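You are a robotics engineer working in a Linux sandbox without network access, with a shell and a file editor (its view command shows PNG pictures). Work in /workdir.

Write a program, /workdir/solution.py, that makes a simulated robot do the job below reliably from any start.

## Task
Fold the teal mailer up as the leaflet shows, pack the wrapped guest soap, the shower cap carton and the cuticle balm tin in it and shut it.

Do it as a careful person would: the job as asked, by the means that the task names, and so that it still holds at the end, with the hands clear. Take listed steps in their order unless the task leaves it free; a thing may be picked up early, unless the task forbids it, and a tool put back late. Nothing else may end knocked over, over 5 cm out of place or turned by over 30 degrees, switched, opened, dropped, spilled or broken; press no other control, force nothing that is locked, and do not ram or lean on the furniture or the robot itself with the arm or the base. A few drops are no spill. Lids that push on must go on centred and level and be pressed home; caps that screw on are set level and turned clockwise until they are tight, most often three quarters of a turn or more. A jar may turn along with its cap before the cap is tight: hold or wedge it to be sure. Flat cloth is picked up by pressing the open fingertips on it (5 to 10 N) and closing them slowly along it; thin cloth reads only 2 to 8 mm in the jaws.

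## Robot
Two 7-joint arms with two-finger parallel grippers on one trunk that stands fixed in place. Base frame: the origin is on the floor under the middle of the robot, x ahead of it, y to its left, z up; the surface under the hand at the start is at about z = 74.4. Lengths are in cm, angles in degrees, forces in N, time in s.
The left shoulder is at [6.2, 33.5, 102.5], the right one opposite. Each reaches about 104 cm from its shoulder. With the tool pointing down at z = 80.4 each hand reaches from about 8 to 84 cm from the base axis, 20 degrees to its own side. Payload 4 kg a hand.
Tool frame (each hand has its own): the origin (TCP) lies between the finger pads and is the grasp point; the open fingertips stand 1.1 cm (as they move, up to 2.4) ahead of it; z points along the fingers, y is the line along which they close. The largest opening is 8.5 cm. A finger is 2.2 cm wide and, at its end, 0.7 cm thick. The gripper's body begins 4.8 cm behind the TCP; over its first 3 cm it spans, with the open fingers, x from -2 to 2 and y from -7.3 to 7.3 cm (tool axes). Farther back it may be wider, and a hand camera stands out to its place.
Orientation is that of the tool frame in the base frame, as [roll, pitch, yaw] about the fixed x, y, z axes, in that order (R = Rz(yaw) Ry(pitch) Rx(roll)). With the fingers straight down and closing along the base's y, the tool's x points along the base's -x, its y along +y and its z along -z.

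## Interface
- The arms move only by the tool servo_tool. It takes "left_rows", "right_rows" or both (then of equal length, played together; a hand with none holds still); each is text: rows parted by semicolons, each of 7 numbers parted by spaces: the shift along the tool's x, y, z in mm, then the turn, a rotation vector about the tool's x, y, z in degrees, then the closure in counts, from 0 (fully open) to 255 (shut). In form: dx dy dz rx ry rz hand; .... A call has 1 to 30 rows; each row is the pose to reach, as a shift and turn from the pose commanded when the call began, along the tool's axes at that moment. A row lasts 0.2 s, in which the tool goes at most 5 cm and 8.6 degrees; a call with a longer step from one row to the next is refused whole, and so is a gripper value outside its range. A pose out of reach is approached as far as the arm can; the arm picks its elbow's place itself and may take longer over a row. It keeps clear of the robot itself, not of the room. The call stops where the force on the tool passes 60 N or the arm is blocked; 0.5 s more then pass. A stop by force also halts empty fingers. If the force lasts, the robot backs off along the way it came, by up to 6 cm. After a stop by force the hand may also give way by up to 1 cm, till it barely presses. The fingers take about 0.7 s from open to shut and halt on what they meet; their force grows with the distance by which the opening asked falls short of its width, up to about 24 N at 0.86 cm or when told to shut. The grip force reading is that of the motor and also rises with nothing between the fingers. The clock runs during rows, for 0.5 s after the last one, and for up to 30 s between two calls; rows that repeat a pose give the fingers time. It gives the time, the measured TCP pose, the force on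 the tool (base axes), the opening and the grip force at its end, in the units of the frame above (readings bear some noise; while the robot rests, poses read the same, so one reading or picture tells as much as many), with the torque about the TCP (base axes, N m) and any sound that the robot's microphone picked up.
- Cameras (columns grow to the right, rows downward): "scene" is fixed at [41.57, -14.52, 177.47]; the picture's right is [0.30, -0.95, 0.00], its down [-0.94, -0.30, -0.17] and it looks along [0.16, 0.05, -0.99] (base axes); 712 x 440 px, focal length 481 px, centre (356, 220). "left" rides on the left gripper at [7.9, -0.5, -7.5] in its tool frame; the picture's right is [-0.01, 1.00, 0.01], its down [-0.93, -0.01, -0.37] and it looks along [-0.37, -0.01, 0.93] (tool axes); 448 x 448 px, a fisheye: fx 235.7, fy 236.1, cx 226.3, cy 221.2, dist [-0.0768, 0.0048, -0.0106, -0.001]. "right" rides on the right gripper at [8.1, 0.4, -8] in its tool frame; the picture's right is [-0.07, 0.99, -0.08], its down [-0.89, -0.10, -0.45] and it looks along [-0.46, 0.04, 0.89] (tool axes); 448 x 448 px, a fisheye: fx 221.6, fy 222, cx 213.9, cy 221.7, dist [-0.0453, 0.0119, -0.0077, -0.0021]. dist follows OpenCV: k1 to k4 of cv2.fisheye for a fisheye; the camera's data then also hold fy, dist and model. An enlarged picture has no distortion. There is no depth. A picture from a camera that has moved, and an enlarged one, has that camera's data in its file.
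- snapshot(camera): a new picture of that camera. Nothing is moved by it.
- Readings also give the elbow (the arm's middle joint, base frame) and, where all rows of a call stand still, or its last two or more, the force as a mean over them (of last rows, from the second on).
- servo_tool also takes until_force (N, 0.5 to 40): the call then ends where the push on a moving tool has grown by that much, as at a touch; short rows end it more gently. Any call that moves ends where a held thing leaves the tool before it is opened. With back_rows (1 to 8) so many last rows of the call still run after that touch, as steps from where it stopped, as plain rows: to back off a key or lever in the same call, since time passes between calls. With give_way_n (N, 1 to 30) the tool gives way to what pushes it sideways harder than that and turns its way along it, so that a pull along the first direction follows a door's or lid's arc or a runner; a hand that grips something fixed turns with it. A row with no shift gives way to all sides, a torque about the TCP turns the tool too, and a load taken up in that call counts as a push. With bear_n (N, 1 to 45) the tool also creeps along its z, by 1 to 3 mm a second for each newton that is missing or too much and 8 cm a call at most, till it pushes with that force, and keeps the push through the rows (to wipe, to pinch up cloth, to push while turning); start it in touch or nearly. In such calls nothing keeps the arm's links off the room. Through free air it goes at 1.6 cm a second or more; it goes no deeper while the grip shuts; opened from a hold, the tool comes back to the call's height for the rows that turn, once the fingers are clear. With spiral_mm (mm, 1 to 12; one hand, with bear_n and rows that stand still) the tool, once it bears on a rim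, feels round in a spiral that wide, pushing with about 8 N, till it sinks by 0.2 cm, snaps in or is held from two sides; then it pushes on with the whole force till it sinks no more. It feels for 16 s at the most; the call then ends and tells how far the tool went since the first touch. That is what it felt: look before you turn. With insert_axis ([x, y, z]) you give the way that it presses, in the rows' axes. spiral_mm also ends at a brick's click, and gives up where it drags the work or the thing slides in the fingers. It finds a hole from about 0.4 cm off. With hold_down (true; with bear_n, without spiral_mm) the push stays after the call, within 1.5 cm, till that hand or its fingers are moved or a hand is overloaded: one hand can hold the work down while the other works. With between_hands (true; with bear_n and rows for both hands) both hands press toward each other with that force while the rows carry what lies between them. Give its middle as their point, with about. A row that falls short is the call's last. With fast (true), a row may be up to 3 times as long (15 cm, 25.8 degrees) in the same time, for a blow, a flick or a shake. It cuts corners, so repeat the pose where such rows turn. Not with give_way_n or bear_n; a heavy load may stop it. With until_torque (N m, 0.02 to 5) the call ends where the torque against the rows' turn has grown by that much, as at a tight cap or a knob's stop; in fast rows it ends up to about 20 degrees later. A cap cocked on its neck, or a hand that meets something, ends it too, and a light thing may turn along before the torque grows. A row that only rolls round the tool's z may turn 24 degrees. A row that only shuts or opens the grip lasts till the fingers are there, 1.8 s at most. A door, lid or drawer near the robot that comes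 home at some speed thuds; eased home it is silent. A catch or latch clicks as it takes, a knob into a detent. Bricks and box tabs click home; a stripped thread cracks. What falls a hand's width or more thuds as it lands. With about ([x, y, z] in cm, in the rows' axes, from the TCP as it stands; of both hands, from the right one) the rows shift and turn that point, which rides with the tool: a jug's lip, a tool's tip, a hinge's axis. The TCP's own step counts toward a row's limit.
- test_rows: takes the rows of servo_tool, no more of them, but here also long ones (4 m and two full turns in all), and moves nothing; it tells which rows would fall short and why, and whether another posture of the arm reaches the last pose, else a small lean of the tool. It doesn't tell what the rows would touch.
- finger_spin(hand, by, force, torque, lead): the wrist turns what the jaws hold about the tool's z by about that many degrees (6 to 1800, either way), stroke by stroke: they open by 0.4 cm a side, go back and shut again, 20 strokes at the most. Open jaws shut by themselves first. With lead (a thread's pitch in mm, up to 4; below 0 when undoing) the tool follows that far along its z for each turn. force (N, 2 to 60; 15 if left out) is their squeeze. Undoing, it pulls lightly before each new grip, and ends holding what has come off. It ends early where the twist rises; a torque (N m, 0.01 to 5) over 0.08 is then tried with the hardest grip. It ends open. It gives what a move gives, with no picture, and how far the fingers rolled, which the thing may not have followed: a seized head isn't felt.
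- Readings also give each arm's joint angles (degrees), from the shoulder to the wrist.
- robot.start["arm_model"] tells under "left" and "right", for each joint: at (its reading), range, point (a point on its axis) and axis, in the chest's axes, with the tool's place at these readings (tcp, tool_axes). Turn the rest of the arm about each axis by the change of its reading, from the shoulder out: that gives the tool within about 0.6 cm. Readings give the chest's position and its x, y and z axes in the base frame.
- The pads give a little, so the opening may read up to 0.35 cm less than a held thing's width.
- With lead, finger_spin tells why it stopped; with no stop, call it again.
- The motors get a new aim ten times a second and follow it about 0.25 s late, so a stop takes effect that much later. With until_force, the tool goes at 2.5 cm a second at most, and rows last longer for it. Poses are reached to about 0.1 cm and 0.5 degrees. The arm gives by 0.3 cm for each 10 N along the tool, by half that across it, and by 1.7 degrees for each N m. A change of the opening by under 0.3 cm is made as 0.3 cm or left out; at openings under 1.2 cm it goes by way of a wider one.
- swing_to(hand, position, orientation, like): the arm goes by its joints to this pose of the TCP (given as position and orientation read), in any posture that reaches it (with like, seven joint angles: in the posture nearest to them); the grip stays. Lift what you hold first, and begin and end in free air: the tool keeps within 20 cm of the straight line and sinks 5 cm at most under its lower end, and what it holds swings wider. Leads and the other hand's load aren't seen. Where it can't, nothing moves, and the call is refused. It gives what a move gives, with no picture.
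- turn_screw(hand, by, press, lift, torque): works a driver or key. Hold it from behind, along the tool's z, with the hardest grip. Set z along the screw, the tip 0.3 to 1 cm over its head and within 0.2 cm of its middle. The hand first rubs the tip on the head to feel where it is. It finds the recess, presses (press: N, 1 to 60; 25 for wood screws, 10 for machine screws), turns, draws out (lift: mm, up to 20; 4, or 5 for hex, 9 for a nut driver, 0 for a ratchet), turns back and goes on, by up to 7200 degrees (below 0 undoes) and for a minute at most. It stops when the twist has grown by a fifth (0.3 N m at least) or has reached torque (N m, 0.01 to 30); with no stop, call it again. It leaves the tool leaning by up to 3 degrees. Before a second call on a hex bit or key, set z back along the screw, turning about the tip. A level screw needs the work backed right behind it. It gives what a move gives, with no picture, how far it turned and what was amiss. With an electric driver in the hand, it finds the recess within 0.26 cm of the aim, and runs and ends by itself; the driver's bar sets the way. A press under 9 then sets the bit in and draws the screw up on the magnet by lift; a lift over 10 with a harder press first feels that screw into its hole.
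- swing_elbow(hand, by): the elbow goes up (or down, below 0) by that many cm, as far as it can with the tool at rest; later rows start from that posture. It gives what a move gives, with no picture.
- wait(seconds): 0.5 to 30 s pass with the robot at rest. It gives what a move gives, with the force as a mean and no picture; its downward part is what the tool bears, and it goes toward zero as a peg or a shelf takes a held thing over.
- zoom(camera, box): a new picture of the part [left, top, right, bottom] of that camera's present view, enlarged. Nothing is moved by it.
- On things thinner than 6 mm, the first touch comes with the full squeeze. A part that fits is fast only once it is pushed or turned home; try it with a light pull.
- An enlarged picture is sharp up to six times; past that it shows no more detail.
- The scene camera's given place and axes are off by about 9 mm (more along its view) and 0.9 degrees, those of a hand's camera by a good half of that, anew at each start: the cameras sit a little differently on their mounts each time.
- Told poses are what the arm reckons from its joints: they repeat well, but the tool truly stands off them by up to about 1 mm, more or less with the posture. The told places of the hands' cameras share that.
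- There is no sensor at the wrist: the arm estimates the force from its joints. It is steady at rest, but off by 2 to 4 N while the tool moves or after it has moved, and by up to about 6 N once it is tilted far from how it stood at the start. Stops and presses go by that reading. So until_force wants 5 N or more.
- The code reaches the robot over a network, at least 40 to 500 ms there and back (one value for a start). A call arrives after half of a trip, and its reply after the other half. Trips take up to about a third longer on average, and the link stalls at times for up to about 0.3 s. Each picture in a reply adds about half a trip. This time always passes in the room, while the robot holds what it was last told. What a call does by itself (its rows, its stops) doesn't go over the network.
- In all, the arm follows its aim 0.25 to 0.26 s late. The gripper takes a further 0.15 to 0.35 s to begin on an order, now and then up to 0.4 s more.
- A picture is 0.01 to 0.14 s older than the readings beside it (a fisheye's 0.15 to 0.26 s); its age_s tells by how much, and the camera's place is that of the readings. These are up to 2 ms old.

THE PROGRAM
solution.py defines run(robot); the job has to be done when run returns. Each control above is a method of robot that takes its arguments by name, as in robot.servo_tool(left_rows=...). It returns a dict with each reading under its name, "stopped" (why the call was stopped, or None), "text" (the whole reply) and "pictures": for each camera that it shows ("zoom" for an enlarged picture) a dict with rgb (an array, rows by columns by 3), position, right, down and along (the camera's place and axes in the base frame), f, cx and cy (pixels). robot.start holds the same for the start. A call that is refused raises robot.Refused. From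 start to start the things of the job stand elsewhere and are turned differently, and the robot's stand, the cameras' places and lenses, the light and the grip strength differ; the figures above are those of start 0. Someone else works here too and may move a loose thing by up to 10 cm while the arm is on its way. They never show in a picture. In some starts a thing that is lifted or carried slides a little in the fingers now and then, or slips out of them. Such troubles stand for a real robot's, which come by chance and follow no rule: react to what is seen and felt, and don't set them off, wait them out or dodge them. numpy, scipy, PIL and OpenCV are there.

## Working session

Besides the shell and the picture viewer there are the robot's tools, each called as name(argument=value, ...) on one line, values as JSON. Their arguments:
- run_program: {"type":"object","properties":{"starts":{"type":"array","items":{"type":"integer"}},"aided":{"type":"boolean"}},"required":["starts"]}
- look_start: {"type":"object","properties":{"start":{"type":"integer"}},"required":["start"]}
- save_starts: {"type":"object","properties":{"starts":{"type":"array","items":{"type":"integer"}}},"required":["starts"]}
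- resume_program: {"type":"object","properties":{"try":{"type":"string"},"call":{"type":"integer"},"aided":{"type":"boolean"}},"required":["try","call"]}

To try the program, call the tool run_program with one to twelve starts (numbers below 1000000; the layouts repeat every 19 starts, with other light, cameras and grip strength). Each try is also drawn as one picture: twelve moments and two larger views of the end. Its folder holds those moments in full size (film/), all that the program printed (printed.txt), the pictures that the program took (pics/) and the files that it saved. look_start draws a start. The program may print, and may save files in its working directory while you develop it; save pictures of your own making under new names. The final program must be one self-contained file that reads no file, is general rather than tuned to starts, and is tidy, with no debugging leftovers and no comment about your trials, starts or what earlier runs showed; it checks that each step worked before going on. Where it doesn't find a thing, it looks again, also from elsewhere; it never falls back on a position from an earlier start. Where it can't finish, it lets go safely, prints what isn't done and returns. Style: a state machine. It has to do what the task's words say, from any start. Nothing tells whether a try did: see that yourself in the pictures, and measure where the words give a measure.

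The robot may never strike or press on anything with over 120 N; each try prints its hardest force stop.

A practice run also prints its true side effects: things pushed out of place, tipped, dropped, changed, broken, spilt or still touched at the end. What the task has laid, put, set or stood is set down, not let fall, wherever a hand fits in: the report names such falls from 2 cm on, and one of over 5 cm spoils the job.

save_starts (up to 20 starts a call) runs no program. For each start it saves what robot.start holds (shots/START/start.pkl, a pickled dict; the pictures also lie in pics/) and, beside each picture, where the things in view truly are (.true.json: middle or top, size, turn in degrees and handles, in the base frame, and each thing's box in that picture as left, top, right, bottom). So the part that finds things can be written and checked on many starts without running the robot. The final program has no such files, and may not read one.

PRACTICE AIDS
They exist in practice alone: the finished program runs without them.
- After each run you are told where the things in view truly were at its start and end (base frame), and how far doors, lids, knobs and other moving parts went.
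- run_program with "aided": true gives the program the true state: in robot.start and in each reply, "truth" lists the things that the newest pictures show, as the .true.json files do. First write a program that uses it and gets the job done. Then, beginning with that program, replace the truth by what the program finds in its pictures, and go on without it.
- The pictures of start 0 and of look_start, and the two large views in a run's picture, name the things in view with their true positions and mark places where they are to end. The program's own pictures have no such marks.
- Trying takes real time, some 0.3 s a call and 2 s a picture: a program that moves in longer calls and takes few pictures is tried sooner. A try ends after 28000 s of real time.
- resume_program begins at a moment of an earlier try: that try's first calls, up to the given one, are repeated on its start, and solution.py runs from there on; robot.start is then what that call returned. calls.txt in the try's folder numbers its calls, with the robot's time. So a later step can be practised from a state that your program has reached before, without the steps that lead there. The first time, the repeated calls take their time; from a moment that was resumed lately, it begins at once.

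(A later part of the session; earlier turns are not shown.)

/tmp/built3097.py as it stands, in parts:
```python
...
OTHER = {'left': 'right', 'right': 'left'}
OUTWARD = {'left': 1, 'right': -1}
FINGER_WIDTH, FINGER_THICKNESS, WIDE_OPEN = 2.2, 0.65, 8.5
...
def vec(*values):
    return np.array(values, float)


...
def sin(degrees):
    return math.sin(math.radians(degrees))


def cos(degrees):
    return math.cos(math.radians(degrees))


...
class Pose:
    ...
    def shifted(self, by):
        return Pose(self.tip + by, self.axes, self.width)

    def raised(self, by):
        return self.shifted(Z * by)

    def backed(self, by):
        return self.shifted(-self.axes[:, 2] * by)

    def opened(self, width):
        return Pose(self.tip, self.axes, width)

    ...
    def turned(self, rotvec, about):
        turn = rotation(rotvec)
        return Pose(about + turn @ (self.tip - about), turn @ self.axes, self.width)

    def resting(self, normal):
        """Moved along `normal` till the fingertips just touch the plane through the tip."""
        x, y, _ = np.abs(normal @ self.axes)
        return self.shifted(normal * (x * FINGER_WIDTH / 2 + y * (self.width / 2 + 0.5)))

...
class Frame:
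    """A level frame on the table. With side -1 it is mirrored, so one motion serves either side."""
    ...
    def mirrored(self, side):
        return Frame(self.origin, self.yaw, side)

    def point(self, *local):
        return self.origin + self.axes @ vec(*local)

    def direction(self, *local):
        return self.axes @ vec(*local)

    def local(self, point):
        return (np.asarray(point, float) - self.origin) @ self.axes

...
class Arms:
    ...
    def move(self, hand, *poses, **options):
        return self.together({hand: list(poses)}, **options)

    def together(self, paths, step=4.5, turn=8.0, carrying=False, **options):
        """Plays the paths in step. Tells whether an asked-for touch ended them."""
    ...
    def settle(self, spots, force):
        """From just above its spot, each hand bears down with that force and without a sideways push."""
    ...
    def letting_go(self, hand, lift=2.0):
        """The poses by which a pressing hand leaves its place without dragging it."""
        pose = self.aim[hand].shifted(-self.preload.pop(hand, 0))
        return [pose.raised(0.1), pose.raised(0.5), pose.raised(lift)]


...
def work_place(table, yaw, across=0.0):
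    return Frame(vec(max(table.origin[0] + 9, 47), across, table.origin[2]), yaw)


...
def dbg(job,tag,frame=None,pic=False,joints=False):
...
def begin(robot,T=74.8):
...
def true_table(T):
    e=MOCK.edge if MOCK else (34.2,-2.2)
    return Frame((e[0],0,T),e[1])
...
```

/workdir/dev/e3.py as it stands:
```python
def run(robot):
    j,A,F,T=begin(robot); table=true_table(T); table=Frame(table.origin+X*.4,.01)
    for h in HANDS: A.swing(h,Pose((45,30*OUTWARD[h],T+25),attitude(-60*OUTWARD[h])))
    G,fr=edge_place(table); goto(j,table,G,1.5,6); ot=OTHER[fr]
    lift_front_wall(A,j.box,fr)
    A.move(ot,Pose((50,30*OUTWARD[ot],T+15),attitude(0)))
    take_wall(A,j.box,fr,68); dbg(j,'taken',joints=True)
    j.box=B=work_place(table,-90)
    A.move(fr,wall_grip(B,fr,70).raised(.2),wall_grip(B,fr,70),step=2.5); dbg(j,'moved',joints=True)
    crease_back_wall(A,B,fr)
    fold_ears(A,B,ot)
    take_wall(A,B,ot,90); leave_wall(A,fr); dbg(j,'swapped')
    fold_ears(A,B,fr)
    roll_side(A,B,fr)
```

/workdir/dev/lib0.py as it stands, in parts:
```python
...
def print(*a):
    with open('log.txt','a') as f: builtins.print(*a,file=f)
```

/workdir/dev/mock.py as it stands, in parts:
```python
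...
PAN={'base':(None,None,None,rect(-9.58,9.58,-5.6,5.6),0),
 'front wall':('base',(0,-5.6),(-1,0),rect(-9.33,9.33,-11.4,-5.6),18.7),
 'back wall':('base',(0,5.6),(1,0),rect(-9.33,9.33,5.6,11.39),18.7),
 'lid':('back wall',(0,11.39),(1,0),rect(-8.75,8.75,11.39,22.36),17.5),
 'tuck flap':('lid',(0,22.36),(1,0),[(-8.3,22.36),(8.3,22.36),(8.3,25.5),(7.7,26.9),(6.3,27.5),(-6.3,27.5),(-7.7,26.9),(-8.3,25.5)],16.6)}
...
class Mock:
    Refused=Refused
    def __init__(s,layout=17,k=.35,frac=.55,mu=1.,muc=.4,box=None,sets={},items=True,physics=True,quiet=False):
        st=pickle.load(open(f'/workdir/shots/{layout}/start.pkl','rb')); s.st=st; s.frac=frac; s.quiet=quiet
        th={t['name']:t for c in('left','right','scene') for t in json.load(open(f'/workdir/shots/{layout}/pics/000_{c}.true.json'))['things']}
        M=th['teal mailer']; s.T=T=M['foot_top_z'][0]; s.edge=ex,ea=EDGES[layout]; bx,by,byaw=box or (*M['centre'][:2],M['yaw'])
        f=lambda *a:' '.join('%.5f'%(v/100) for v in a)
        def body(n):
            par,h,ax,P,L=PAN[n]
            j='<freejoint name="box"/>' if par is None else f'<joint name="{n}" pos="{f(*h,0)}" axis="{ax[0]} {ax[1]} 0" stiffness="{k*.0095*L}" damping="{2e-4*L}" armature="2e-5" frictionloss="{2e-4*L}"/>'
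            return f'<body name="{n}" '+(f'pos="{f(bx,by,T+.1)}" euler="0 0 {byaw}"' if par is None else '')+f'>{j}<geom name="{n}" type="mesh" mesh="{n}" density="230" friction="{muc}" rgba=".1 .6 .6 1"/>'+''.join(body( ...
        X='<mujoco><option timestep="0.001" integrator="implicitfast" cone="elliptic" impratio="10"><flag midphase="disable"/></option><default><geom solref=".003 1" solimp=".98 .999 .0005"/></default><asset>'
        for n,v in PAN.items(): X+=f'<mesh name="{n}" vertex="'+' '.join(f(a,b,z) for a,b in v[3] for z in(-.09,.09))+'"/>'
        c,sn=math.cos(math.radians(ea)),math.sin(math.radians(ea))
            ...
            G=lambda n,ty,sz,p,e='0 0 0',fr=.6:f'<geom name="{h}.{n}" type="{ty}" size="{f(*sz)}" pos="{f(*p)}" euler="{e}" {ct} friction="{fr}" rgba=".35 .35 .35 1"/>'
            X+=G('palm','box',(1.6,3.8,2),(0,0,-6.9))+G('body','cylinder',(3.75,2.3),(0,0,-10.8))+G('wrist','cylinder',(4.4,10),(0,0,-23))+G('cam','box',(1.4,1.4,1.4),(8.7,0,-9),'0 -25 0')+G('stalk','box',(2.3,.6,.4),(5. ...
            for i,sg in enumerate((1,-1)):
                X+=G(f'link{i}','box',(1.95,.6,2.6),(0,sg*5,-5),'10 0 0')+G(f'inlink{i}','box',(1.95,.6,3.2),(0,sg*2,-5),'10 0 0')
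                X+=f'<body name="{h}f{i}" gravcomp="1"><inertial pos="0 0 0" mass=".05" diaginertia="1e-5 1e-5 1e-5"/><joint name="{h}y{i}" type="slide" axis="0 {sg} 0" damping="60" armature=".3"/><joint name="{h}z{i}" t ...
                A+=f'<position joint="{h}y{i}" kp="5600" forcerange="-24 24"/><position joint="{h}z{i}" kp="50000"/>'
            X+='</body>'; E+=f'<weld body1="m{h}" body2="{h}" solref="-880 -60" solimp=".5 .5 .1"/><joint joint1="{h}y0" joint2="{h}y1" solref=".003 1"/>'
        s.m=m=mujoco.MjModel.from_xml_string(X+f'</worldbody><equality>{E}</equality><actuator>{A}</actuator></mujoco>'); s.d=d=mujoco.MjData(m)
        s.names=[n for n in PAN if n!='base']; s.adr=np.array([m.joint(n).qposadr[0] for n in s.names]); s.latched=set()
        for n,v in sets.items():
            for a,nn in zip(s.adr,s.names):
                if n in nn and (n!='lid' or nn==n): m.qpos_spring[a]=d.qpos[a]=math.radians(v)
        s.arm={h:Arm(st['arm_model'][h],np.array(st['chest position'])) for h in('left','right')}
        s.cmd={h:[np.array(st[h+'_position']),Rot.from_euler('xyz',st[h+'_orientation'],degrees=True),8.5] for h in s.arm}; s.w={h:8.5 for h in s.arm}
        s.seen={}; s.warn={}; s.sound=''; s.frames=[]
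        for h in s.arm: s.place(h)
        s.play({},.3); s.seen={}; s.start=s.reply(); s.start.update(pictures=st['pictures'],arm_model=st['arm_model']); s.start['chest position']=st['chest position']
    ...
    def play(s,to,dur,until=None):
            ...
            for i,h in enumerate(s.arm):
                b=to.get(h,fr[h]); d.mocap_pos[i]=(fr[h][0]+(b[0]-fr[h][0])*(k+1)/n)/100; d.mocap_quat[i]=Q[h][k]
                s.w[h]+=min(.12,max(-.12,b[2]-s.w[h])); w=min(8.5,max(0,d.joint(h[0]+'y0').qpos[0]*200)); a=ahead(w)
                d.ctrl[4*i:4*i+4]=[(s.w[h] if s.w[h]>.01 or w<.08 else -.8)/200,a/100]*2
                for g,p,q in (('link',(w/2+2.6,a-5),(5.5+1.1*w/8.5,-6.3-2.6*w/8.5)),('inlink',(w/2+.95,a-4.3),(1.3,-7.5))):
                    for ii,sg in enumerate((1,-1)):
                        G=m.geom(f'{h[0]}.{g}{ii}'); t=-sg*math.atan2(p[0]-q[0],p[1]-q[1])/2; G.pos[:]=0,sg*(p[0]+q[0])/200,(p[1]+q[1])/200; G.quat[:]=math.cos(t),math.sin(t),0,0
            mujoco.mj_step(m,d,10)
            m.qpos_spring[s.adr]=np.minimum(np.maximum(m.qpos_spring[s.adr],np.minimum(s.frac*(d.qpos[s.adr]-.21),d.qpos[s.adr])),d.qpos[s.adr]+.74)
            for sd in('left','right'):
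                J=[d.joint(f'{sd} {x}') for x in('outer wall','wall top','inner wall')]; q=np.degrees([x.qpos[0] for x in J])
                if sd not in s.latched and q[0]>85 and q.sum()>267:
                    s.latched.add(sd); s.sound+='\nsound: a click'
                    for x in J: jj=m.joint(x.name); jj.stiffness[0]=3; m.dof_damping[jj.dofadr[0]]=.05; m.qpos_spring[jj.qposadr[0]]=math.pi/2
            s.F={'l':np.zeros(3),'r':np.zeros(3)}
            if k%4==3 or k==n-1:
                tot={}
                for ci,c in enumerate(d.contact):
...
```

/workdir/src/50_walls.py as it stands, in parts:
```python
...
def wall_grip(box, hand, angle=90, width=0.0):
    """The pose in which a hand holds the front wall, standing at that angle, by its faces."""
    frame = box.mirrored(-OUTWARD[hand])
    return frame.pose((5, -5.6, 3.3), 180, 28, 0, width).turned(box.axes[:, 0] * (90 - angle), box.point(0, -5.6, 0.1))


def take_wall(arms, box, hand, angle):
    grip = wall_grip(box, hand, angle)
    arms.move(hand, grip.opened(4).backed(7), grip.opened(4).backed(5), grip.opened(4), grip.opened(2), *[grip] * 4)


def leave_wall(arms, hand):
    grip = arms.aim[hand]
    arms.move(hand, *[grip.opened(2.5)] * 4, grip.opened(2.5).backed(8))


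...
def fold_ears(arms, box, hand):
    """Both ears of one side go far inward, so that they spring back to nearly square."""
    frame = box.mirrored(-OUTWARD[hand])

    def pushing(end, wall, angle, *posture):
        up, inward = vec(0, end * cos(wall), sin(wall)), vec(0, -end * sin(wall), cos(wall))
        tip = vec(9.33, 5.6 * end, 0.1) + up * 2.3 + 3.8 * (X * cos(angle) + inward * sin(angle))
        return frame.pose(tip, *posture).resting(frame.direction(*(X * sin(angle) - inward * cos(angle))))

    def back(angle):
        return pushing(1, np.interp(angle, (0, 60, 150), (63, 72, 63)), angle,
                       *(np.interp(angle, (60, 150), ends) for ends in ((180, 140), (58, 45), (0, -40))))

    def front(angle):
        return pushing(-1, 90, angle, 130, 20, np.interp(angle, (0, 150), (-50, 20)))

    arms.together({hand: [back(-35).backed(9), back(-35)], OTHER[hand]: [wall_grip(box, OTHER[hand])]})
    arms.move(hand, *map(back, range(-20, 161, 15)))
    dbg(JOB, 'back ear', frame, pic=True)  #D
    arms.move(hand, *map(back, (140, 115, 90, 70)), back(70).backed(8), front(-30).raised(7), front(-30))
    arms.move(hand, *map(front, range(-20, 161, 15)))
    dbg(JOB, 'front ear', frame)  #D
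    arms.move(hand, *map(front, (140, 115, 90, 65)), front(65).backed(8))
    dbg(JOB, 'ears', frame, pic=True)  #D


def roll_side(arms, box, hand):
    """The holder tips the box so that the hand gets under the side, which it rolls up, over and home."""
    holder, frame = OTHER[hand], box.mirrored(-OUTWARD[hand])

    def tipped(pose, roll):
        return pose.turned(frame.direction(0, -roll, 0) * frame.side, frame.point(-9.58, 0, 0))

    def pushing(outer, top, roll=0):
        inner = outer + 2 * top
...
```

View /workdir/dev/v.png

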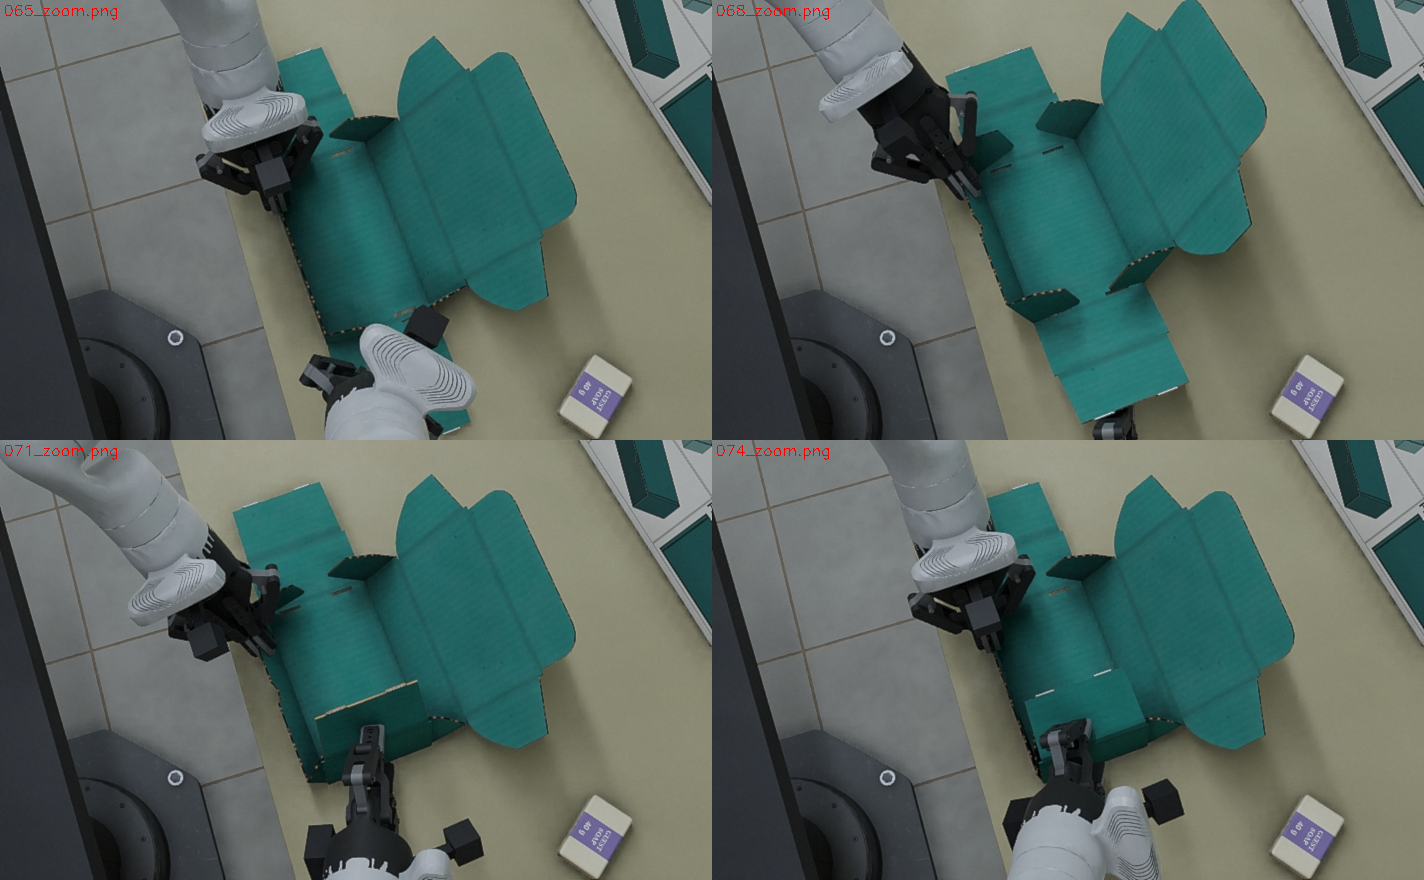

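```bash
cd /workdir && python3 - <<'E'
s=open('dev/mock.py').read()
s=s.replace('k=.35,frac','k=1.,hard=.3,frac').replace("s.frac=frac;","s.frac=frac; s.hard=hard;")
s=s.replace("s.latched=set()\n","s.latched=set(); s.jid=np.array([m.joint(n).id for n in s.names]); s.M0=k*.0023*np.array([PAN[n][4] for n in s.names]); s.peak=np.full(len(s.names),.21)\n")
s=s.replace("m.qpos_spring[a]=d.qpos[a]=math.radians(v)","m.qpos_spring[a]=d.qpos[a]=math.radians(v); s.peak[s.names.index(nn)]=.21+math.radians(v)/frac")
a=s.index("            m.qpos_spring[s.adr]=np.minimum"); b=s.index("            for sd in('left','right')")
s=s[:a]+'''            q=d.qpos[s.adr]; s.peak=np.maximum(s.peak,abs(q)); gap=s.peak-s.frac*(s.peak-.21); free=m.jnt_stiffness[s.jid]<2.9
            m.qpos_spring[s.adr[free]]=np.clip(m.qpos_spring[s.adr],q-gap,q+.6*gap)[free]; m.jnt_stiffness[s.jid[free]]=(s.M0*(1+s.hard*(s.peak-.21)/1.57)/gap)[free]
'''+s[b:]
open('dev/mock.py','w').write(s)
s=open('src/50_walls.py').read()
s=s.replace("np.interp(angle, (0, 60, 150), (63, 72, 63))","np.interp(angle, (-35, 60, 180), (54, 64, 42))")
s=s.replace("map(back, range(-20, 161, 15))","map(back, range(-20, 181, 20))").replace("map(front, range(-20, 161, 15))","map(front, range(-20, 171, 19))")
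a=s.index("def roll_side")
s=s[:a]+'''def side_push(frame, outer, top, roll=0):
    """The pose that pushes a side to these angles of its outer wall and of each crease at its top."""
    inner = outer + 2 * top
    spot = vec(9.58, 0, 0.1) + sum(length * vec(cos(a), 0, sin(a)) for length, a in ((5.8, outer), (0.49, outer + top), (2.9, inner)))
    finger = spot + vec(sin(inner), 0, -cos(inner)) * np.interp(top, (0, 45, 80), (0.6, 0.5, 0.15))
    lean = np.interp(top, (33, 45, 65), (52, 35, 0)) + roll
    width = np.interp(top, (0, 33), (0, 4.8)) if top < 33 else (9.8 - finger[0]) / cos(lean)
    pose = frame.pose(finger + X * width / 2, 90, 22, -90, width)
    return tipped(frame, pose.turned(frame.direction(0, lean, 0) * frame.side, frame.point(*finger)), roll)


def tipped(frame, pose, roll):
    return pose.turned(frame.direction(0, -roll, 0) * frame.side, frame.point(-9.58, 0, 0))


def raise_side(arms, box, hand, wall_angle):
    """The holder tips the box so that the hand gets under the side and can stand it up."""
    holder, frame = OTHER[hand], box.mirrored(-OUTWARD[hand])
    grip = wall_grip(box, holder, wall_angle)
    start = side_push(frame, 0, 0, 20).raised(-4.5)
    arms.together({holder: [grip, tipped(frame, grip, 20)], hand: [start.shifted(frame.direction(7, 0, rise)) for rise in (7, 0)]})
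    arms.move(hand, start)
    dbg(JOB, 'under', frame)  #D
    rising = [(outer, np.interp(outer, (0, 60), (20, 0))) for outer in range(0, 91, 10)]
    arms.together({holder: [tipped(frame, grip, roll) for _, roll in rising],
                   hand: [side_push(frame, outer, 0, roll) for outer, roll in rising]})
    dbg(JOB, 'raised', frame)  #D


def hold_walls(arms, box, hand):
    """One finger stands the back wall up from behind, the other presses the front ear down."""
    frame = box.mirrored(-OUTWARD[hand])

    def pose(*tip):
        return frame.pose(tip, 180, 70, 0, WIDE_OPEN)

    arms.move(hand, pose(20, 4, 12), pose(17, 12, 8), pose(8.3, 12, 7.5), pose(8.3, 7, 8), pose(8.3, 1.4, 8), pose(8.3, 1.4, 6.8))
    dbg(JOB, 'upright', frame)  #D
    arms.settle({hand: pose(8.3, 1.4, 6.2)}, 10)
    dbg(JOB, 'held', frame, pic=True)  #D


def roll_side(arms, box, hand):
    frame = box.mirrored(-OUTWARD[hand])
    for tops in ((10, 20), (30, 35, 40, 45), (50, 55, 60, 65), (70, 75, 80, 85)):
        arms.move(hand, *[side_push(frame, 90, top) for top in tops], step=0.4)
        dbg(JOB, 'rolled', frame, pic=tops[-1] == 45)  #D
    arms.move(hand, *[frame.pose((9.33, 0, 3.0), 90, 22, -90, w) for w in (1, 0, 0, 0, 0)])
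    dbg(JOB, 'squeezed', frame)  #D
    arms.move(hand, *[arms.aim[hand].opened(3)] * 4, arms.aim[hand].opened(3).backed(8))
    dbg(JOB, 'side', frame, pic=True)  #D


def first_side(arms, box, hand):
    holder, frame = OTHER[hand], box.mirrored(-OUTWARD[hand])
    raise_side(arms, box, hand, 70)
    arms.together({hand: [side_push(frame, a, 0) for a in (75, 60, 45)] + [side_push(frame, 35, 0).shifted(frame.direction(*by)) for by in ((3, 0, 0), (5, 0, 8))],
                   holder: [wall_grip(box, holder)]})
    take_wall(arms, box, hand, 90)
    leave_wall(arms, holder)
    hold_walls(arms, box, holder)
    leave_wall(arms, hand)
    arms.move(hand, *[side_push(frame, 25, 0).shifted(frame.direction(*by)) for by in ((5, 0, 10), (4, 0, 0))],
              *[side_push(frame, a, 0) for a in range(30, 91, 10)])
    dbg(JOB, 'raised', frame)  #D
    roll_side(arms, box, hand)
'''
open('src/50_walls.py','w').write(s)
s=open('dev/e3.py').read()
s=s.replace("roll_side(","first_side(")
open('dev/e3.py','w').write(s)
E
dev/M e3.py "quiet=1,items=0" | tail -n +7
```

```text
back over |M[-0. 9.9 3.7] 0 141 bw=141 fw=-50 lfe=-3  >> l.pad1/lid:14 l.plug/lfe:0 r.pad0/fw:27 r.pad1/fw:26
back up |M[-0. 0. 0.1] 0 0 bw=57 fw=69 l=-2  >> l.pad1/lid:14 l.plug/lfe:0 r.pad0/fw:25 r.pad1/fw:26
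back ear |M[-0. 0. 0.1] -0 0 bw=39 fw=89 lbe=180 l=-3  >> l.pad0/lbe:1 l.pad0/table:8 l.pad1/lbe:2 l.pad1/table:8 r.pad0/fw:27 r.pad1/fw:29
front ear |M[ 0. -0. 0.1] 0 0 bw=59 fw=89 lbe=93 lfe=172 l=-2  >> l.pad0/lbe:0 l.pad0/lfe:2 l.pad1/lbe:1 l.pad1/lfe:1 r.pad0/fw:28 r.pad1/fw:29
ears |M[0. 0. 0.1] 0 0 bw=59 fw=89 lbe=92 lfe=90 l=-2  >> l.pad0/lfe:1 r.pad0/fw:25 r.pad1/fw:26
swapped |M[-0. 0. 0.1] -0 0 bw=59 fw=89 lbe=92 lfe=88 l=-2  >> l.pad0/fw:26 l.pad1/fw:25 r.pad0/fw:25 r.pad1/fw:26
back ear |M[-0.1 0. 0.1] 0 1 bw=40 fw=89 lbe=92 lfe=88 l=-3 rbe=180  >> l.pad0/fw:26 l.pad1/fw:25 r.pad0/bw:1 r.pad0/rbe:2 r.pad0/table:7 r.pad1/rbe:1 r.pad1/table:7
front ear |M[-0. -0. 0.1] -0 1 bw=60 fw=89 lbe=92 lfe=88 l=-2 rbe=93 rfe=172  >> l.pad0/fw:26 l.pad1/fw:27 r.pad0/rbe:1 r.pad0/rfe:1 r.pad1/rfe:1
ears |M[-0. 0. 0.1] -0 1 bw=59 fw=89 lbe=92 lfe=88 l=-2 rbe=92 rfe=90  >> l.pad0/fw:26 l.pad1/fw:25 r.pad1/rfe:1
under |M[-0.8 0. 3.2] 0 19 bw=59 fw=69 lbe=92 lfe=88 low=19 l=-2 rbe=93 rfe=88 riw=-29 row=26 rwt=-19  >> l.pad0/fw:26 l.pad1/fw:27 r.link1/riw:14 WARN {'l:j4': 144.0}
raised |M[-0.1 0. 0.2] 0 1 bw=59 fw=69 lbe=92 lfe=88 low=2 l=-2 rbe=95 rfe=98 riw=-7 row=93 rwt=-1  >> l.pad0/fw:25 l.pad1/fw:25 r.link1/riw:1 r.pad1/riw:1 WARN {'l:j4': 144.0}
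upright |M[-0.1 0. 0.2] -0 1 bw=91 fw=89 lbe=92 lfe=88 llw=14 low=2 l=4 rbe=92 rfe=88 riw=-18 row=41 rwt=-11  >> l.inlink1/llw:1 l.pad0/fw:26 l.pad1/bw:9 l.pad1/fw:25 l.pad1/llw:1 l.palm/llw:4 r.pad0/fw:26 r.pad1/fw:27 r.pad1/riw:1
held |M[-0.1 0. 0.1] -0 0 bw=91 fw=90 lbe=92 lfe=87 llw=15 low=2 l=5 rbe=92 rfe=88 riw=-18 row=41 rwt=-11  >> l.inlink1/llw:1 l.pad0/lfe:3 l.pad1/bw:13 l.pad1/lid:1 r.pad0/fw:26 r.pad1/fw:27
raised |M[0.1 0.1 0.1] 0 0 bw=90 fw=74 lbe=92 lfe=81 llw=15 low=2 l=4 rbe=92 rfe=90 riw=-2 row=91 rwt=4  >> l.inlink1/llw:1 l.pad0/lfe:4 l.pad1/bw:11 l.pad1/lid:0 r.pad1/fw:1 r.pad1/riw:1
rolled |M[0.1 0.1 0.1] 0 0 bw=90 fw=72 lbe=92 lfe=80 llw=15 low=3 l=4 rbe=92 rfe=94 row=91 rwt=36  >> l.inlink1/llw:1 l.pad0/lfe:3 l.pad1/bw:11 r.pad1/riw:1
rolled |M[0.1 0.1 0.1] 0 0 bw=90 fw=72 lbe=92 lfe=80 llw=15 low=2 l=4 rbe=93 rfe=99 riw=35 row=91 rwt=51  >> l.inlink1/llw:1 l.pad0/lfe:3 l.pad1/bw:11 r.pad0/row:7 r.pad0/rwt:9 r.pad1/riw:2 rbe/row:7 rfe/riw:4
rolled |M[-0.1 0.2 0.1] 1 0 bw=92 fw=73 lbe=92 lfe=81 llw=12 low=2 l=3 rbe=93 rfe=89 riw=99 row=89 rwt=31 tf=1  >> l.inlink1/llw:2 l.pad0/lfe:7 l.pad1/bw:11 r.cam/tf:6 r.pad0/row:4 r.pad1/riw:3 rbe/row:3 rfe/riw:27 rfe/rwt:18
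rolled |M[0. 0.1 0.1] 2 0 bw=90 fw=74 lbe=92 lfe=77 llw=9 low=2 l=6 rbe=92 rfe=89 riw=118 row=90 rwt=27  >> l.inlink1/llw:1 l.pad0/lfe:6 l.palm/llw:2 r.cam/lid:5 r.cam/tf:6 r.pad0/row:19 r.pad1/riw:28 rfe/riw:320 rfe/row:12 rfe/rwt:268
squeezed |M[0.2 0. 0.1] 2 0 bw=87 fw=75 lbe=92 lfe=74 llw=7 low=2 l=11 rbe=92 rfe=89 riw=121 row=89 rwt=32  >> l.inlink1/llw:1 l.pad0/lfe:6 l.pad1/bw:1 r.cam/lid:6 r.cam/tf:6 r.pad0/row:21 r.pad1/riw:30 rfe/riw:345 rfe/row:11 rfe/rwt:323
side |M[ 2.3 -1.9 0.1] -5 0 bw=80 fw=70 lbe=92 lfe=59 llw=6 low=3 l=3 rbe=92 rfe=88 riw=63 row=46 rwt=26  >> l.inlink1/llw:2 l.pad0/lfe:5 l.pad1/bw:2 l.pad1/llw:0 r.cam/lid:12 r.cam/tf:2 r.pad0/row:21 r.pad0/rwt:1 r.pad1/riw:29 rfe/riw:331 rfe/row:9 rfe/rwt:323
```

```bash
cd /workdir && python3 - <<'E'
import json
for n in range(19):
    th={t['name']:t for c in('left','right','scene') for t in json.load(open(f'/workdir/shots/{n}/pics/000_{c}.true.json'))['things']}
    print(n,th['teal mailer']['size'],end='; ')
s=open('src/50_walls.py').read()
s=s.replace("up * 2.3 + 3.8","up * np.interp(angle, (60, 180), (2.3, 3.2)) + 3.8").replace("(54, 64, 42)","(54, 64, 46)")
s=s.replace("""    lean = np.interp(top, (33, 45, 65), (52, 35, 0)) + roll
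    width = np.interp(top, (0, 33), (0, 4.8)) if top < 33 else (9.8 - finger[0]) / cos(lean)
    pose = frame.pose(finger + X * width / 2, 90, 22, -90, width)
""","""    lean = np.interp(top, (33, 45, 65), (50, 35, 0)) + roll * 1.6
    width = max(0, np.interp(top, (0, 10, 45, 58), (0, 10.6, 10.3, 9.8)) - finger[0]) / cos(lean)
    pose = frame.pose(finger + X * width / 2, 90, 26, -90, width)
""").replace("spot = vec(9.58, 0, 0.1)","spot = vec(9.58, -0.5, 0.1)").replace("(9.33, 0, 3.0), 90, 22","(9.33, -0.5, 3.0), 90, 26").replace("raised(-4.5)","raised(-3)")
s=s.replace("pose(17, 12, 8), pose(8.3, 12, 7.5), pose(8.3, 7, 8), pose(8.3, 1.4, 8), pose(8.3, 1.4, 6.8))","pose(17, 11, 8), pose(9.5, 11, 7.8), pose(9.5, 6, 8), pose(8.3, 1.9, 8), pose(8.3, 1.9, 6.8))").replace("pose(8.3, 1.4, 6.2)","pose(8.3, 1.9, 6.2)")
open('src/50_walls.py','w').write(s)
E
dev/M e3.py "quiet=1,items=0" | tail -n +13
```

```text
0 [19.1, 11.2, 0.2]; 1 [19.1, 11.2, 0.2]; 2 [19.1, 11.2, 0.2]; 3 [19.1, 11.2, 0.2]; 4 [19.1, 11.2, 0.2]; 5 [19.1, 11.2, 0.2]; 6 [19.1, 11.2, 0.2]; 7 [19.1, 11.2, 0.2]; 8 [19.1, 11.2, 0.2]; 9 [19.1, 11.2, 0.2]; 10 [19.1, 11.2, 0.2]; 11 [19.1, 11.2, 0.2]; 12 [19.1, 11.2, 0.2]; 13 [19.1, 11.2, 0.2]; 14 [19.1, 11.2, 0.2]; 15 [19.1, 11.2, 0.2]; 16 [19.1, 11.2, 0.2]; 17 [19.1, 11.2, 0.2]; 18 [19.1, 11.2, 0.2]; back ear |M[-0.1 0. 0.2] 0 1 bw=36 fw=89 lbe=88 lfe=88 l=-3 rbe=171  >> l.pad0/fw:27 l.pad1/fw:26 r.pad0/rbe:1 r.pad0/table:7 r.pad1/rbe:1 r.pad1/table:7
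front ear |M[-0. -0. 0.2] -0 1 bw=59 fw=89 lbe=88 lfe=88 l=-2 rbe=88 rfe=171  >> l.pad0/fw:26 l.pad1/fw:26 r.pad0/rbe:1 r.pad0/rfe:1 r.pad1/rbe:0 r.pad1/rfe:1
ears |M[-0. 0. 0.1] -0 1 bw=59 fw=89 lbe=88 lfe=88 l=-2 rbe=88 rfe=90  >> l.pad0/fw:26 l.pad1/fw:26 r.pad1/rfe:1
under |M[-1. -0. 3.] 0 17 bw=59 fw=69 lbe=88 lfe=87 low=17 l=-2 rbe=88 rfe=88 riw=-4 row=7 rwt=-4  >> l.pad0/fw:26 l.pad1/fw:26 r.knee1/riw:5 WARN {'l:j4': 144.0}
raised |M[-0.1 -0. 0.1] 0 0 bw=59 fw=69 lbe=88 lfe=88 low=2 l=-2 rbe=88 rfe=88 riw=5 row=87 rwt=6  >> l.pad0/fw:27 l.pad1/fw:26 r.inlink1/riw:0 r.knee1/riw:3 r.pad1/riw:1 WARN {'l:j4': 144.0}
upright |M[-0. 0. 0.2] -0 1 bw=92 fw=89 lbe=88 lfe=88 llw=9 low=2 l=3 rbe=89 rfe=88 row=38  >> l.inlink1/llw:1 l.pad0/fw:26 l.pad1/fw:25 l.palm/llw:5 r.pad0/fw:25 r.pad1/fw:26 r.pad1/riw:1
held |M[-0.1 -0. 0.1] -0 0 bw=90 fw=91 lbe=88 lfe=86 llw=4 low=2 l=2 rbe=88 rfe=88 row=38  >> l.inlink1/llw:2 l.pad0/lfe:9 r.pad0/fw:26 r.pad1/fw:26
raised |M[ 0.4 -0.8 0.3] -5 1 bw=87 fw=92 lbe=88 lfe=78 llw=4 low=1 l=1 rbe=89 rfe=89 riw=5 row=90 rwt=6  >> l.inlink1/llw:1 l.pad0/lfe:8 lfe/low:2 r.pad1/riw:1
rolled |M[ 0.5 -1. 0.2] -5 1 bw=85 fw=92 lbe=88 lfe=77 llw=3 low=1 l=1 rbe=90 rfe=90 riw=11 row=91 rwt=32  >> l.inlink1/llw:1 l.pad0/lfe:7 lfe/low:2 r.pad1/riw:1
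rolled |M[ 0.4 -1. 0.1] -6 0 bw=85 fw=92 lbe=88 lfe=74 llw=3 l=1 rbe=90 rfe=90 riw=19 row=91 rwt=66  >> base/rfe:2 l.inlink1/llw:1 l.pad0/lfe:7 l.pad1/llw:0 lfe/low:2 r.pad0/row:2 r.pad1/riw:1 rfe/row:2
rolled |M[ 0.3 -1. 0.2] -6 1 bw=84 fw=92 lbe=88 lfe=75 llw=6 low=1 rbe=91 rfe=90 riw=43 row=91 rwt=90  >> base/rfe:2 l.inlink1/llw:2 l.pad0/lfe:6 lfe/low:2 r.pad0/row:5 r.pad1/riw:1 rfe/row:3
rolled |M[ 0.1 -1. 0.1] -5 0 bw=85 fw=92 lbe=88 lfe=76 llw=5 l=1 rbe=90 rfe=90 riw=70 row=91 rwt=99  >> l.inlink1/llw:3 l.pad0/lfe:6 r.pad0/row:9 r.pad1/riw:2 rbe/rwt:2 rfe/row:3
  ! sound: a click
squeezed |M[-0. -1.1 0.1] -5 0 bw=85 fw=92 lbe=88 lfe=76 llw=6 l=1 rbe=89 rfe=90 riw=90 row=90 rwt=90  >> base/rfe:4 l.inlink1/llw:3 l.pad0/lfe:6 r.pad0/row:26 r.pad1/riw:24 rfe/riw:5 rfe/row:2
side |M[ 0.1 -1.2 0.1] -5 0 bw=86 fw=92 lbe=88 lfe=76 llw=3 l=1 rbe=89 rfe=90 riw=90 row=90 rwt=90  >> base/rfe:3 l.inlink1/llw:2 l.pad0/lfe:5 r.pad0/row:7 r.pad1/riw:6
```

```bash
cd /workdir && python3 - <<'E'
s=open('src/50_walls.py').read()
s=s.replace("up * np.interp(angle, (60, 180), (2.3, 3.2)) + 3.8","up * 2.6 + 3.8").replace("(54, 64, 46)","(54, 64, 43)")
s=s.replace("""        return frame.pose(tip, *posture).resting(frame.direction(*(X * sin(angle) - inward * cos(angle))))
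""","""        pose = frame.pose(tip, *posture).resting(frame.direction(*(X * sin(angle) - inward * cos(angle))))
        return pose.raised(max(0, 1.4 - frame.local(pose.tip)[2]))
""")
open('src/50_walls.py','w').write(s)
E
cat > dev/e4.py <<'E'
def run(robot):
    j,A,F,T=begin(robot); table=true_table(T); table=Frame(table.origin+X*.4,.01)
    fr,ot='right','left'
    j.box=B=work_place(table,-90)
    fold_ears(A,B,ot)
    take_wall(A,B,ot,90); leave_wall(A,fr); dbg(j,'swapped')
    fold_ears(A,B,fr)
    first_side(A,B,fr)
    A.move(ot,*A.letting_go(ot),A.aim[ot].raised(2.5).backed(8)); dbg(j,'off',pic=True)
E
dev/B e4.py
```

```text
(no output)
```

resume_program(try="026_start17", call=33, aided=true)

```text
start 17: the program ran to its end; ended at 164 s after 39 calls; force stops 0; side effects: none; picture: runs/027_start17/film.png
truly, at the start (base frame, cm): teal mailer middle [51.9, 2.8, 74.9], turned -97.0 degrees; wrapped guest soap middle [64.2, -23.4, 75.7], turned -145.0 degrees; teal mailer inside top [52.3, 2.8, 75.0], turned -97.0 degrees; shower cap carton middle [40.5, -25.9, 75.7], turned -27.0 degrees; cuticle balm tin middle [47.4, 33.3, 75.6], turned -134.0 degrees; teal mailer right inner wall middle [49.7, -15.8, 74.9], turned to 0.0 degrees (shut 90.0, open 0.0); teal mailer right wall top middle [50.1, -12.7, 74.9], turned to 0.0 degrees (shut 90.0, open 0.0); teal mailer right outer wall middle [50.4, -9.6, 74.9], turned to -0.0 degrees (shut 90.0, open 0.0); teal mailer left front ear middle [45.1, 15.5, 74.9], turned to -0.0 degrees (shut 90.0, open 0.0); teal mailer right back ear middle [58.8, -9.9, 74.9], turned to 0.0 degrees (shut 90.0, open 0.0); teal mailer right front ear middle [42.3, -7.9, 74.9], turned to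 -0.0 degrees (shut 90.0, open 0.0); teal mailer left outer wall middle [53.4, 15.2, 74.9], turned to -0.0 degrees (shut 90.0, open 0.0); teal mailer left wall top middle [53.8, 18.3, 74.9], turned to 0.0 degrees (shut 90.0, open 0.0); teal mailer front wall middle [43.5, 3.8, 74.9], turned to 0.0 degrees (shut 90.0, open 0.0); teal mailer left inner wall middle [54.2, 21.4, 74.9], turned to 0.0 degrees (shut 90.0, open 0.0); teal mailer right lid wing middle [67.6, -10.1, 74.9], turned to 0.0 degrees (shut 90.0, open 0.0)
truly, at the end (base frame, cm): teal mailer middle [44.1, -2.0, 74.9], turned -87.0 degrees; wrapped guest soap middle [64.2, -23.4, 75.7], turned -145.0 degrees; teal mailer inside top [44.5, -2.0, 75.0], turned -87.0 degrees; shower cap carton middle [40.5, -25.9, 75.7], turned -27.0 degrees; cuticle balm tin middle [44.7, 36.2, 75.6], turned -146.0 degrees; teal mailer right inner wall middle [44.7, -12.9, 81.6], turned to 36.9 degrees (shut 90.0, open 0.0); teal mailer left lid wing middle [54.0, 9.5, 85.3], turned to 1.5 degrees (shut 90.0, open 0.0); teal mailer right front ear middle [38.3, -11.9, 78.5], turned to 86.5 degrees (shut 90.0, open 0.0); teal mailer right wall top middle [44.9, -15.2, 79.6], turned to 55.6 degrees (shut 90.0, open 0.0); teal mailer right outer wall middle [44.8, -13.4, 77.2], turned to 50.1 degrees (shut 90.0, open 0.0); teal mailer right back ear middle [49.2, -11.1, 78.5], turned to 89.2 degrees (shut 90.0, open 0.0); teal mailer left back ear middle [48.1, 7.6, 78.5], turned to 88.7 degrees (shut 90.0, open 0.0); teal mailer left inner wall middle [43.0, 16.6, 75.6], turned to 0.0 degrees (shut 90.0, open 0.0); teal mailer left wall top middle [43.2, 13.6, 75.4], turned to 0.1 degrees (shut 90.0, open 0.0); teal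 mailer front wall middle [36.2, -2.5, 76.6], turned to 35.8 degrees (shut 90.0, open 0.0); teal mailer left outer wall middle [43.4, 10.5, 75.1], turned to 4.1 degrees (shut 90.0, open 0.0)
truly, parts that move: teal mailer right inner wall turns from 90 (shut) to 0 (open) degrees: 0 at the start, 0 to 68.2 on the way, 36.9 at the end; teal mailer right wall top turns from 90 (shut) to 0 (open) degrees: 0 at the start, -0.1 to 99.7 on the way, 55.6 at the end; teal mailer right outer wall turns from 90 (shut) to 0 (open) degrees: -0 at the start, -1 to 90.4 on the way, 50.1 at the end; teal mailer left front ear turns from 90 (shut) to 0 (open) degrees: -0 at the start, -0 to 172 on the way, 84.3 at the end; teal mailer right back ear turns from 90 (shut) to 0 (open) degrees: 0 at the start, -2.2 to 172 on the way, 89.2 at the end; teal mailer right front ear turns from 90 (shut) to 0 (open) degrees: -0 at the start, -0 to 169.8 on the way, 86.5 at the end; teal mailer left outer wall turns from 90 (shut) to 0 (open) degrees: -0 at the start, -1.2 to 19.8 on the way, 4.1 at the end; teal mailer left wall top turns from 90 (shut) to 0 (open) degrees: 0 at the start, 0 to 0.1 on the way, 0.1 at the end
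```

```bash
cd /workdir && dev/L; dev/P zoom "" -4:
```

```text
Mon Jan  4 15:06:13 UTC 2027
back ear #4 t=83 |l[5.5 7.2 2.2] F[ 0 -2 0] w0.0 |r[-4.9 -5.5 3.5] F[ 3 -1 3] w0.2 |M[0.1 0.2 0.1] 0 0 bw=37 fw=89 lbe=172 llw=1
front ear #6 t=90 |l[ 5.8 -3.8 2.7] F[ 1 0 -2] w0.0 |r[-5. -5.6 3.5] F[ 2 -2 5] w0.2 |M[0.1 0. 0.1] 1 0 bw=45 fw=89 lbe=89 lfe=172
ears #8 t=92 |l[14.6 -3.6 10.2] F[ 0 -1 0] w0.0 |r[-4.9 -5.6 3.5] F[3 0 5] w0.2 |M[0.2 0.1 0.1] 0 0 fw=90 lbe=89 lfe=88
swapped #10 t=100 |l[-5. -5.6 3.4] F[0 0 0] w0.2 |r[ 8.7 -5.6 10.3] F[-2 0 -1] w2.5 |M[-0.1 -0.1 0.1] 0 0 bw=45 fw=89 lbe=89 lfe=88
back ear #13 t=106 |l[-5. -5.5 3.4] F[1 0 0] w0.2 |r[5.5 7.1 2.2] F[-1 0 1] w0.0 |M[-0.2 0. 0.1] 0 0 bw=30 fw=90 lfe=88 rbe=172
front ear #15 t=113 |l[-5. -5.6 3.4] F[ 0 -2 0] w0.2 |r[ 5.8 -3.8 2.6] F[-1 0 0] w0.0 |M[-0.2 -0.1 0.1] 0 0 bw=43 fw=90 lbe=89 lfe=88 rbe=89 rfe=170
ears #17 t=115 |l[-5. -5.6 3.4] F[ 0 -2 0] w0.2 |r[14.5 -3.6 10.1] F[0 0 0] w0.0 |M[-0.2 -0.1 0.1] 0 0 fw=90 lbe=89 lfe=88 rbe=89 rfe=87
under #19 t=120 |l[-6.4 -6.7 4.6] F[ 0 -3 0] w0.2 |r[17.2 -0.5 6.1] F[-2 1 -2] w0.0 |M[-0.7 -0.1 3.4] 0 20 fw=70 lbe=89 lfe=88 low=20 rbe=89 rfe=86 riw=1 row=3 rwt=1
raised #20 t=123 |l[-5. -6.7 3.2] F[ 1 -1 0] w0.2 |r[10.2 -0.5 9.2] F[-2 1 -3] w0.0 |M[-0.2 0. 0.1] 0 0 fw=70 lbe=89 lfe=88 low=7 rbe=89 rfe=88 riw=5 row=86 rwt=6
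upright #24 t=138 |l[8.3 1.8 6.9] F[-1 -3 -1] w8.5 |r[-5. -5.6 3.2] F[-1 0 -1] w0.2 |M[0.1 0. 0.2] 0 0 fw=90 lbe=89 lfe=88 llw=12 low=7 l=3 rbe=89 rfe=87 row=40 rwt=1
held #27 t=139 |l[8.3 1.9 6.1] F[ 0 -2 9] w8.5 |r[-5. -5.6 3.2] F[ 0 0 -1] w0.2 |M[0.1 0. 0.2] 0 0 bw=92 fw=91 lbe=89 lfe=88 llw=6 low=7 rbe=89 rfe=88 row=39 rwt=1
raised #29 t=147 |l[-8.3 2. 6. ] F[1 0 7] w8.5 |r[10.1 -0.5 9.2] F[-1 1 -2] w0.0 |M[-0.2 -0.1 0.1] 0 0 lbe=89 lfe=87 llw=6 low=5 rbe=89 rfe=90 riw=4 rlw=-1 row=87 rwt=4
rolled #30 t=149 |l[-8.3 2. 6. ] F[ 1 -1 7] w8.5 |r[ 9.2 -0.5 7.4] F[-1 1 0] w4.0 |M[-0.2 -0.1 0.1] -1 0 lbe=89 lfe=87 llw=6 low=5 rbe=90 rfe=90 riw=13 rlw=-1 row=90 rwt=24
rolled #32 t=152 |l[-8.3 2. 6. ] F[ 0 -1 7] w8.5 |r[ 8.3 -0.5 5.3] F[-2 1 0] w4.9 |M[-0.2 -0.1 0.1] -1 0 lbe=89 lfe=87 llw=5 low=5 rbe=90 rfe=90 riw=13 rlw=-1 row=90 rwt=72
rolled #33 t=155 |l[-8.3 1.9 6. ] F[ 0 -2 7] w8.5 |r[ 8.3 -0.5 4.4] F[ 0 -2 1] w3.2 |M[-0.2 -0.1 0.1] -1 0 lbe=89 lfe=86 llw=6 low=5 rbe=90 rfe=90 riw=33 rlw=-1 row=89 rwt=98
rolled #34 t=157 |l[-8.3 1.9 6. ] F[ 0 -2 7] w8.5 |r[ 8.9 -0.5 3.3] F[-4 -1 6] w1.5 |M[-0.1 -0.2 0.1] -1 0 lbe=89 lfe=86 llw=2 low=5 rbe=90 rfe=90 riw=64 rlw=-1 row=89 rwt=100
squeezed #35 t=159 |l[-8.3 1.9 6.1] F[ 0 -2 7] w8.5 |r[ 8.9 -0.5 3.3] F[-6 -2 8] w1.4 |M[-0.1 -0.2 0.1] -1 0 lbe=89 lfe=86 llw=2 low=5 rbe=90 rfe=90 riw=68 rlw=-1 row=89 rwt=97
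side #37 t=162 |l[-8.3 1.9 6.1] F[ 1 -2 7] w8.5 |r[ 9.4 -4. 10.1] F[ 0 -1 -2] w3.0 |M[-0. -0.4 0.1] -2 0 bw=88 lbe=89 lfe=84 llw=2 low=4 rfe=89 riw=37 rlw=-1 row=50 rwt=56
off #39 t=164 |l[-15.9 1.9 11. ] F[ 2 -3 -2] w8.5 |r[ 9.3 -4. 10. ] F[ 0 -1 -2] w3.0 |M[ 2. -2.9 0.1] 3 0 fw=36 lbe=89 llw=2 rbe=89 rfe=86 riw=37 rlw=-1 row=50 rwt=56
['/workdir/runs/027_start17/pics/080_zoom.png', '/workdir/runs/027_start17/pics/086_zoom.png', '/workdir/runs/027_start17/pics/092_zoom.png', '/workdir/runs/027_start17/pics/095_zoom.png']
```

View /workdir/dev/v.png

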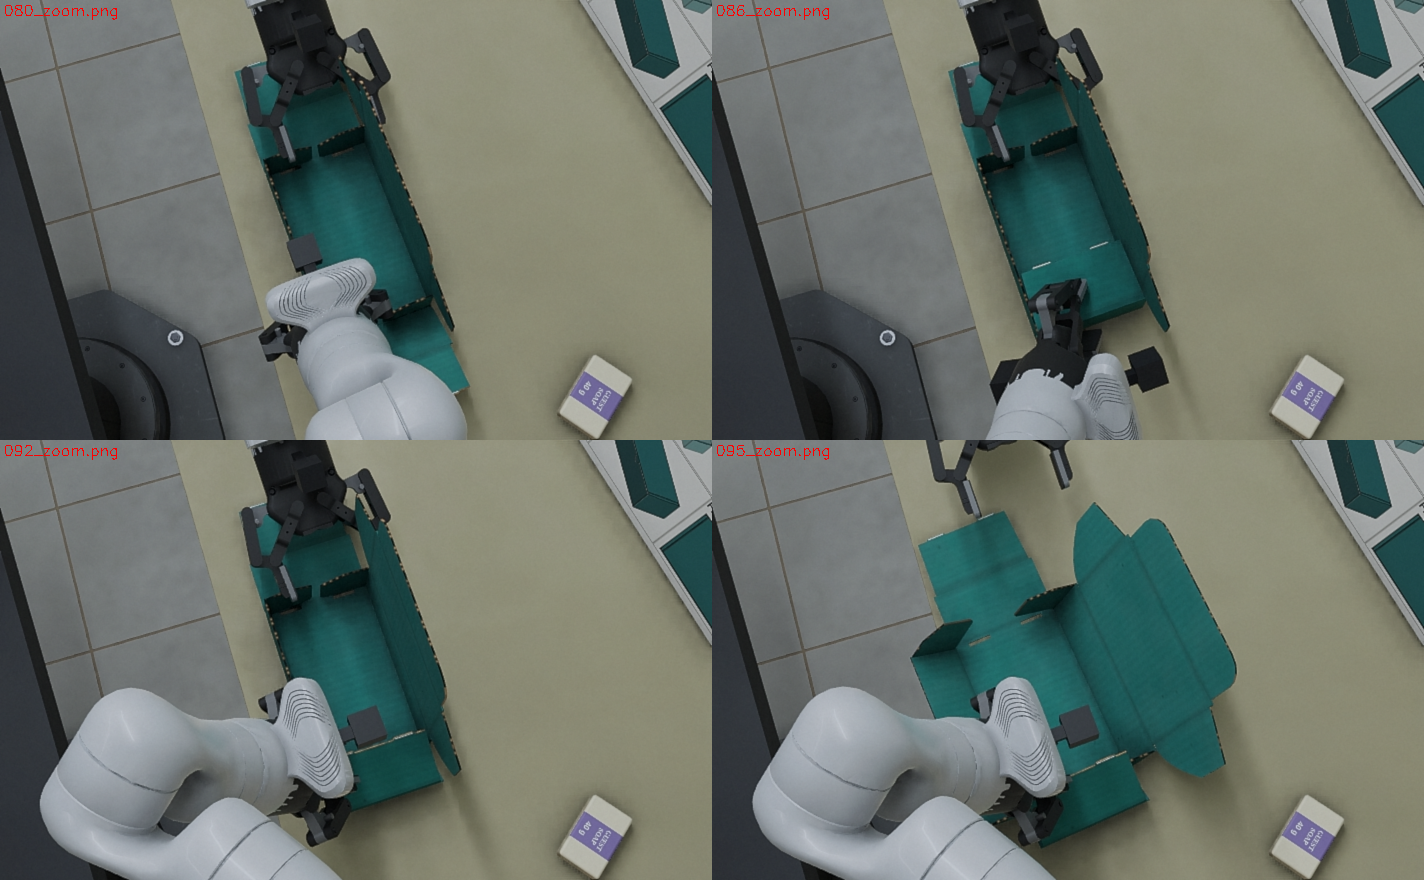

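```bash
cd /workdir && cat > dev/e5.py <<'E'
def run(robot):
    j,A,F,T=begin(robot); table=true_table(T); table=Frame(table.origin+X*.4,.01)
    fr,ot='right','left'
    j.box=B=work_place(table,-90); frame=B
    for u,z,w in ((8.9,3,2.2),(8.9,1.2,2.3),(9.0,1.2,1.6),(9.2,1.2,0)):
        A.move(fr,*[frame.pose((u, 0, z), 90, 26, -90, w)]*4); dbg(j,'sq')
    A.move(fr, *[A.aim[fr].opened(3)] * 4); dbg(j,'open')
    A.move(fr,A.aim[fr].opened(3).backed(8)); dbg(j,'out')
    A.move(ot,A.aim[ot].raised(2),A.aim[ot].raised(2.5).backed(8)); dbg(j,'off',pic=True)
E
dev/B e5.py
```

```text
(no output)
```

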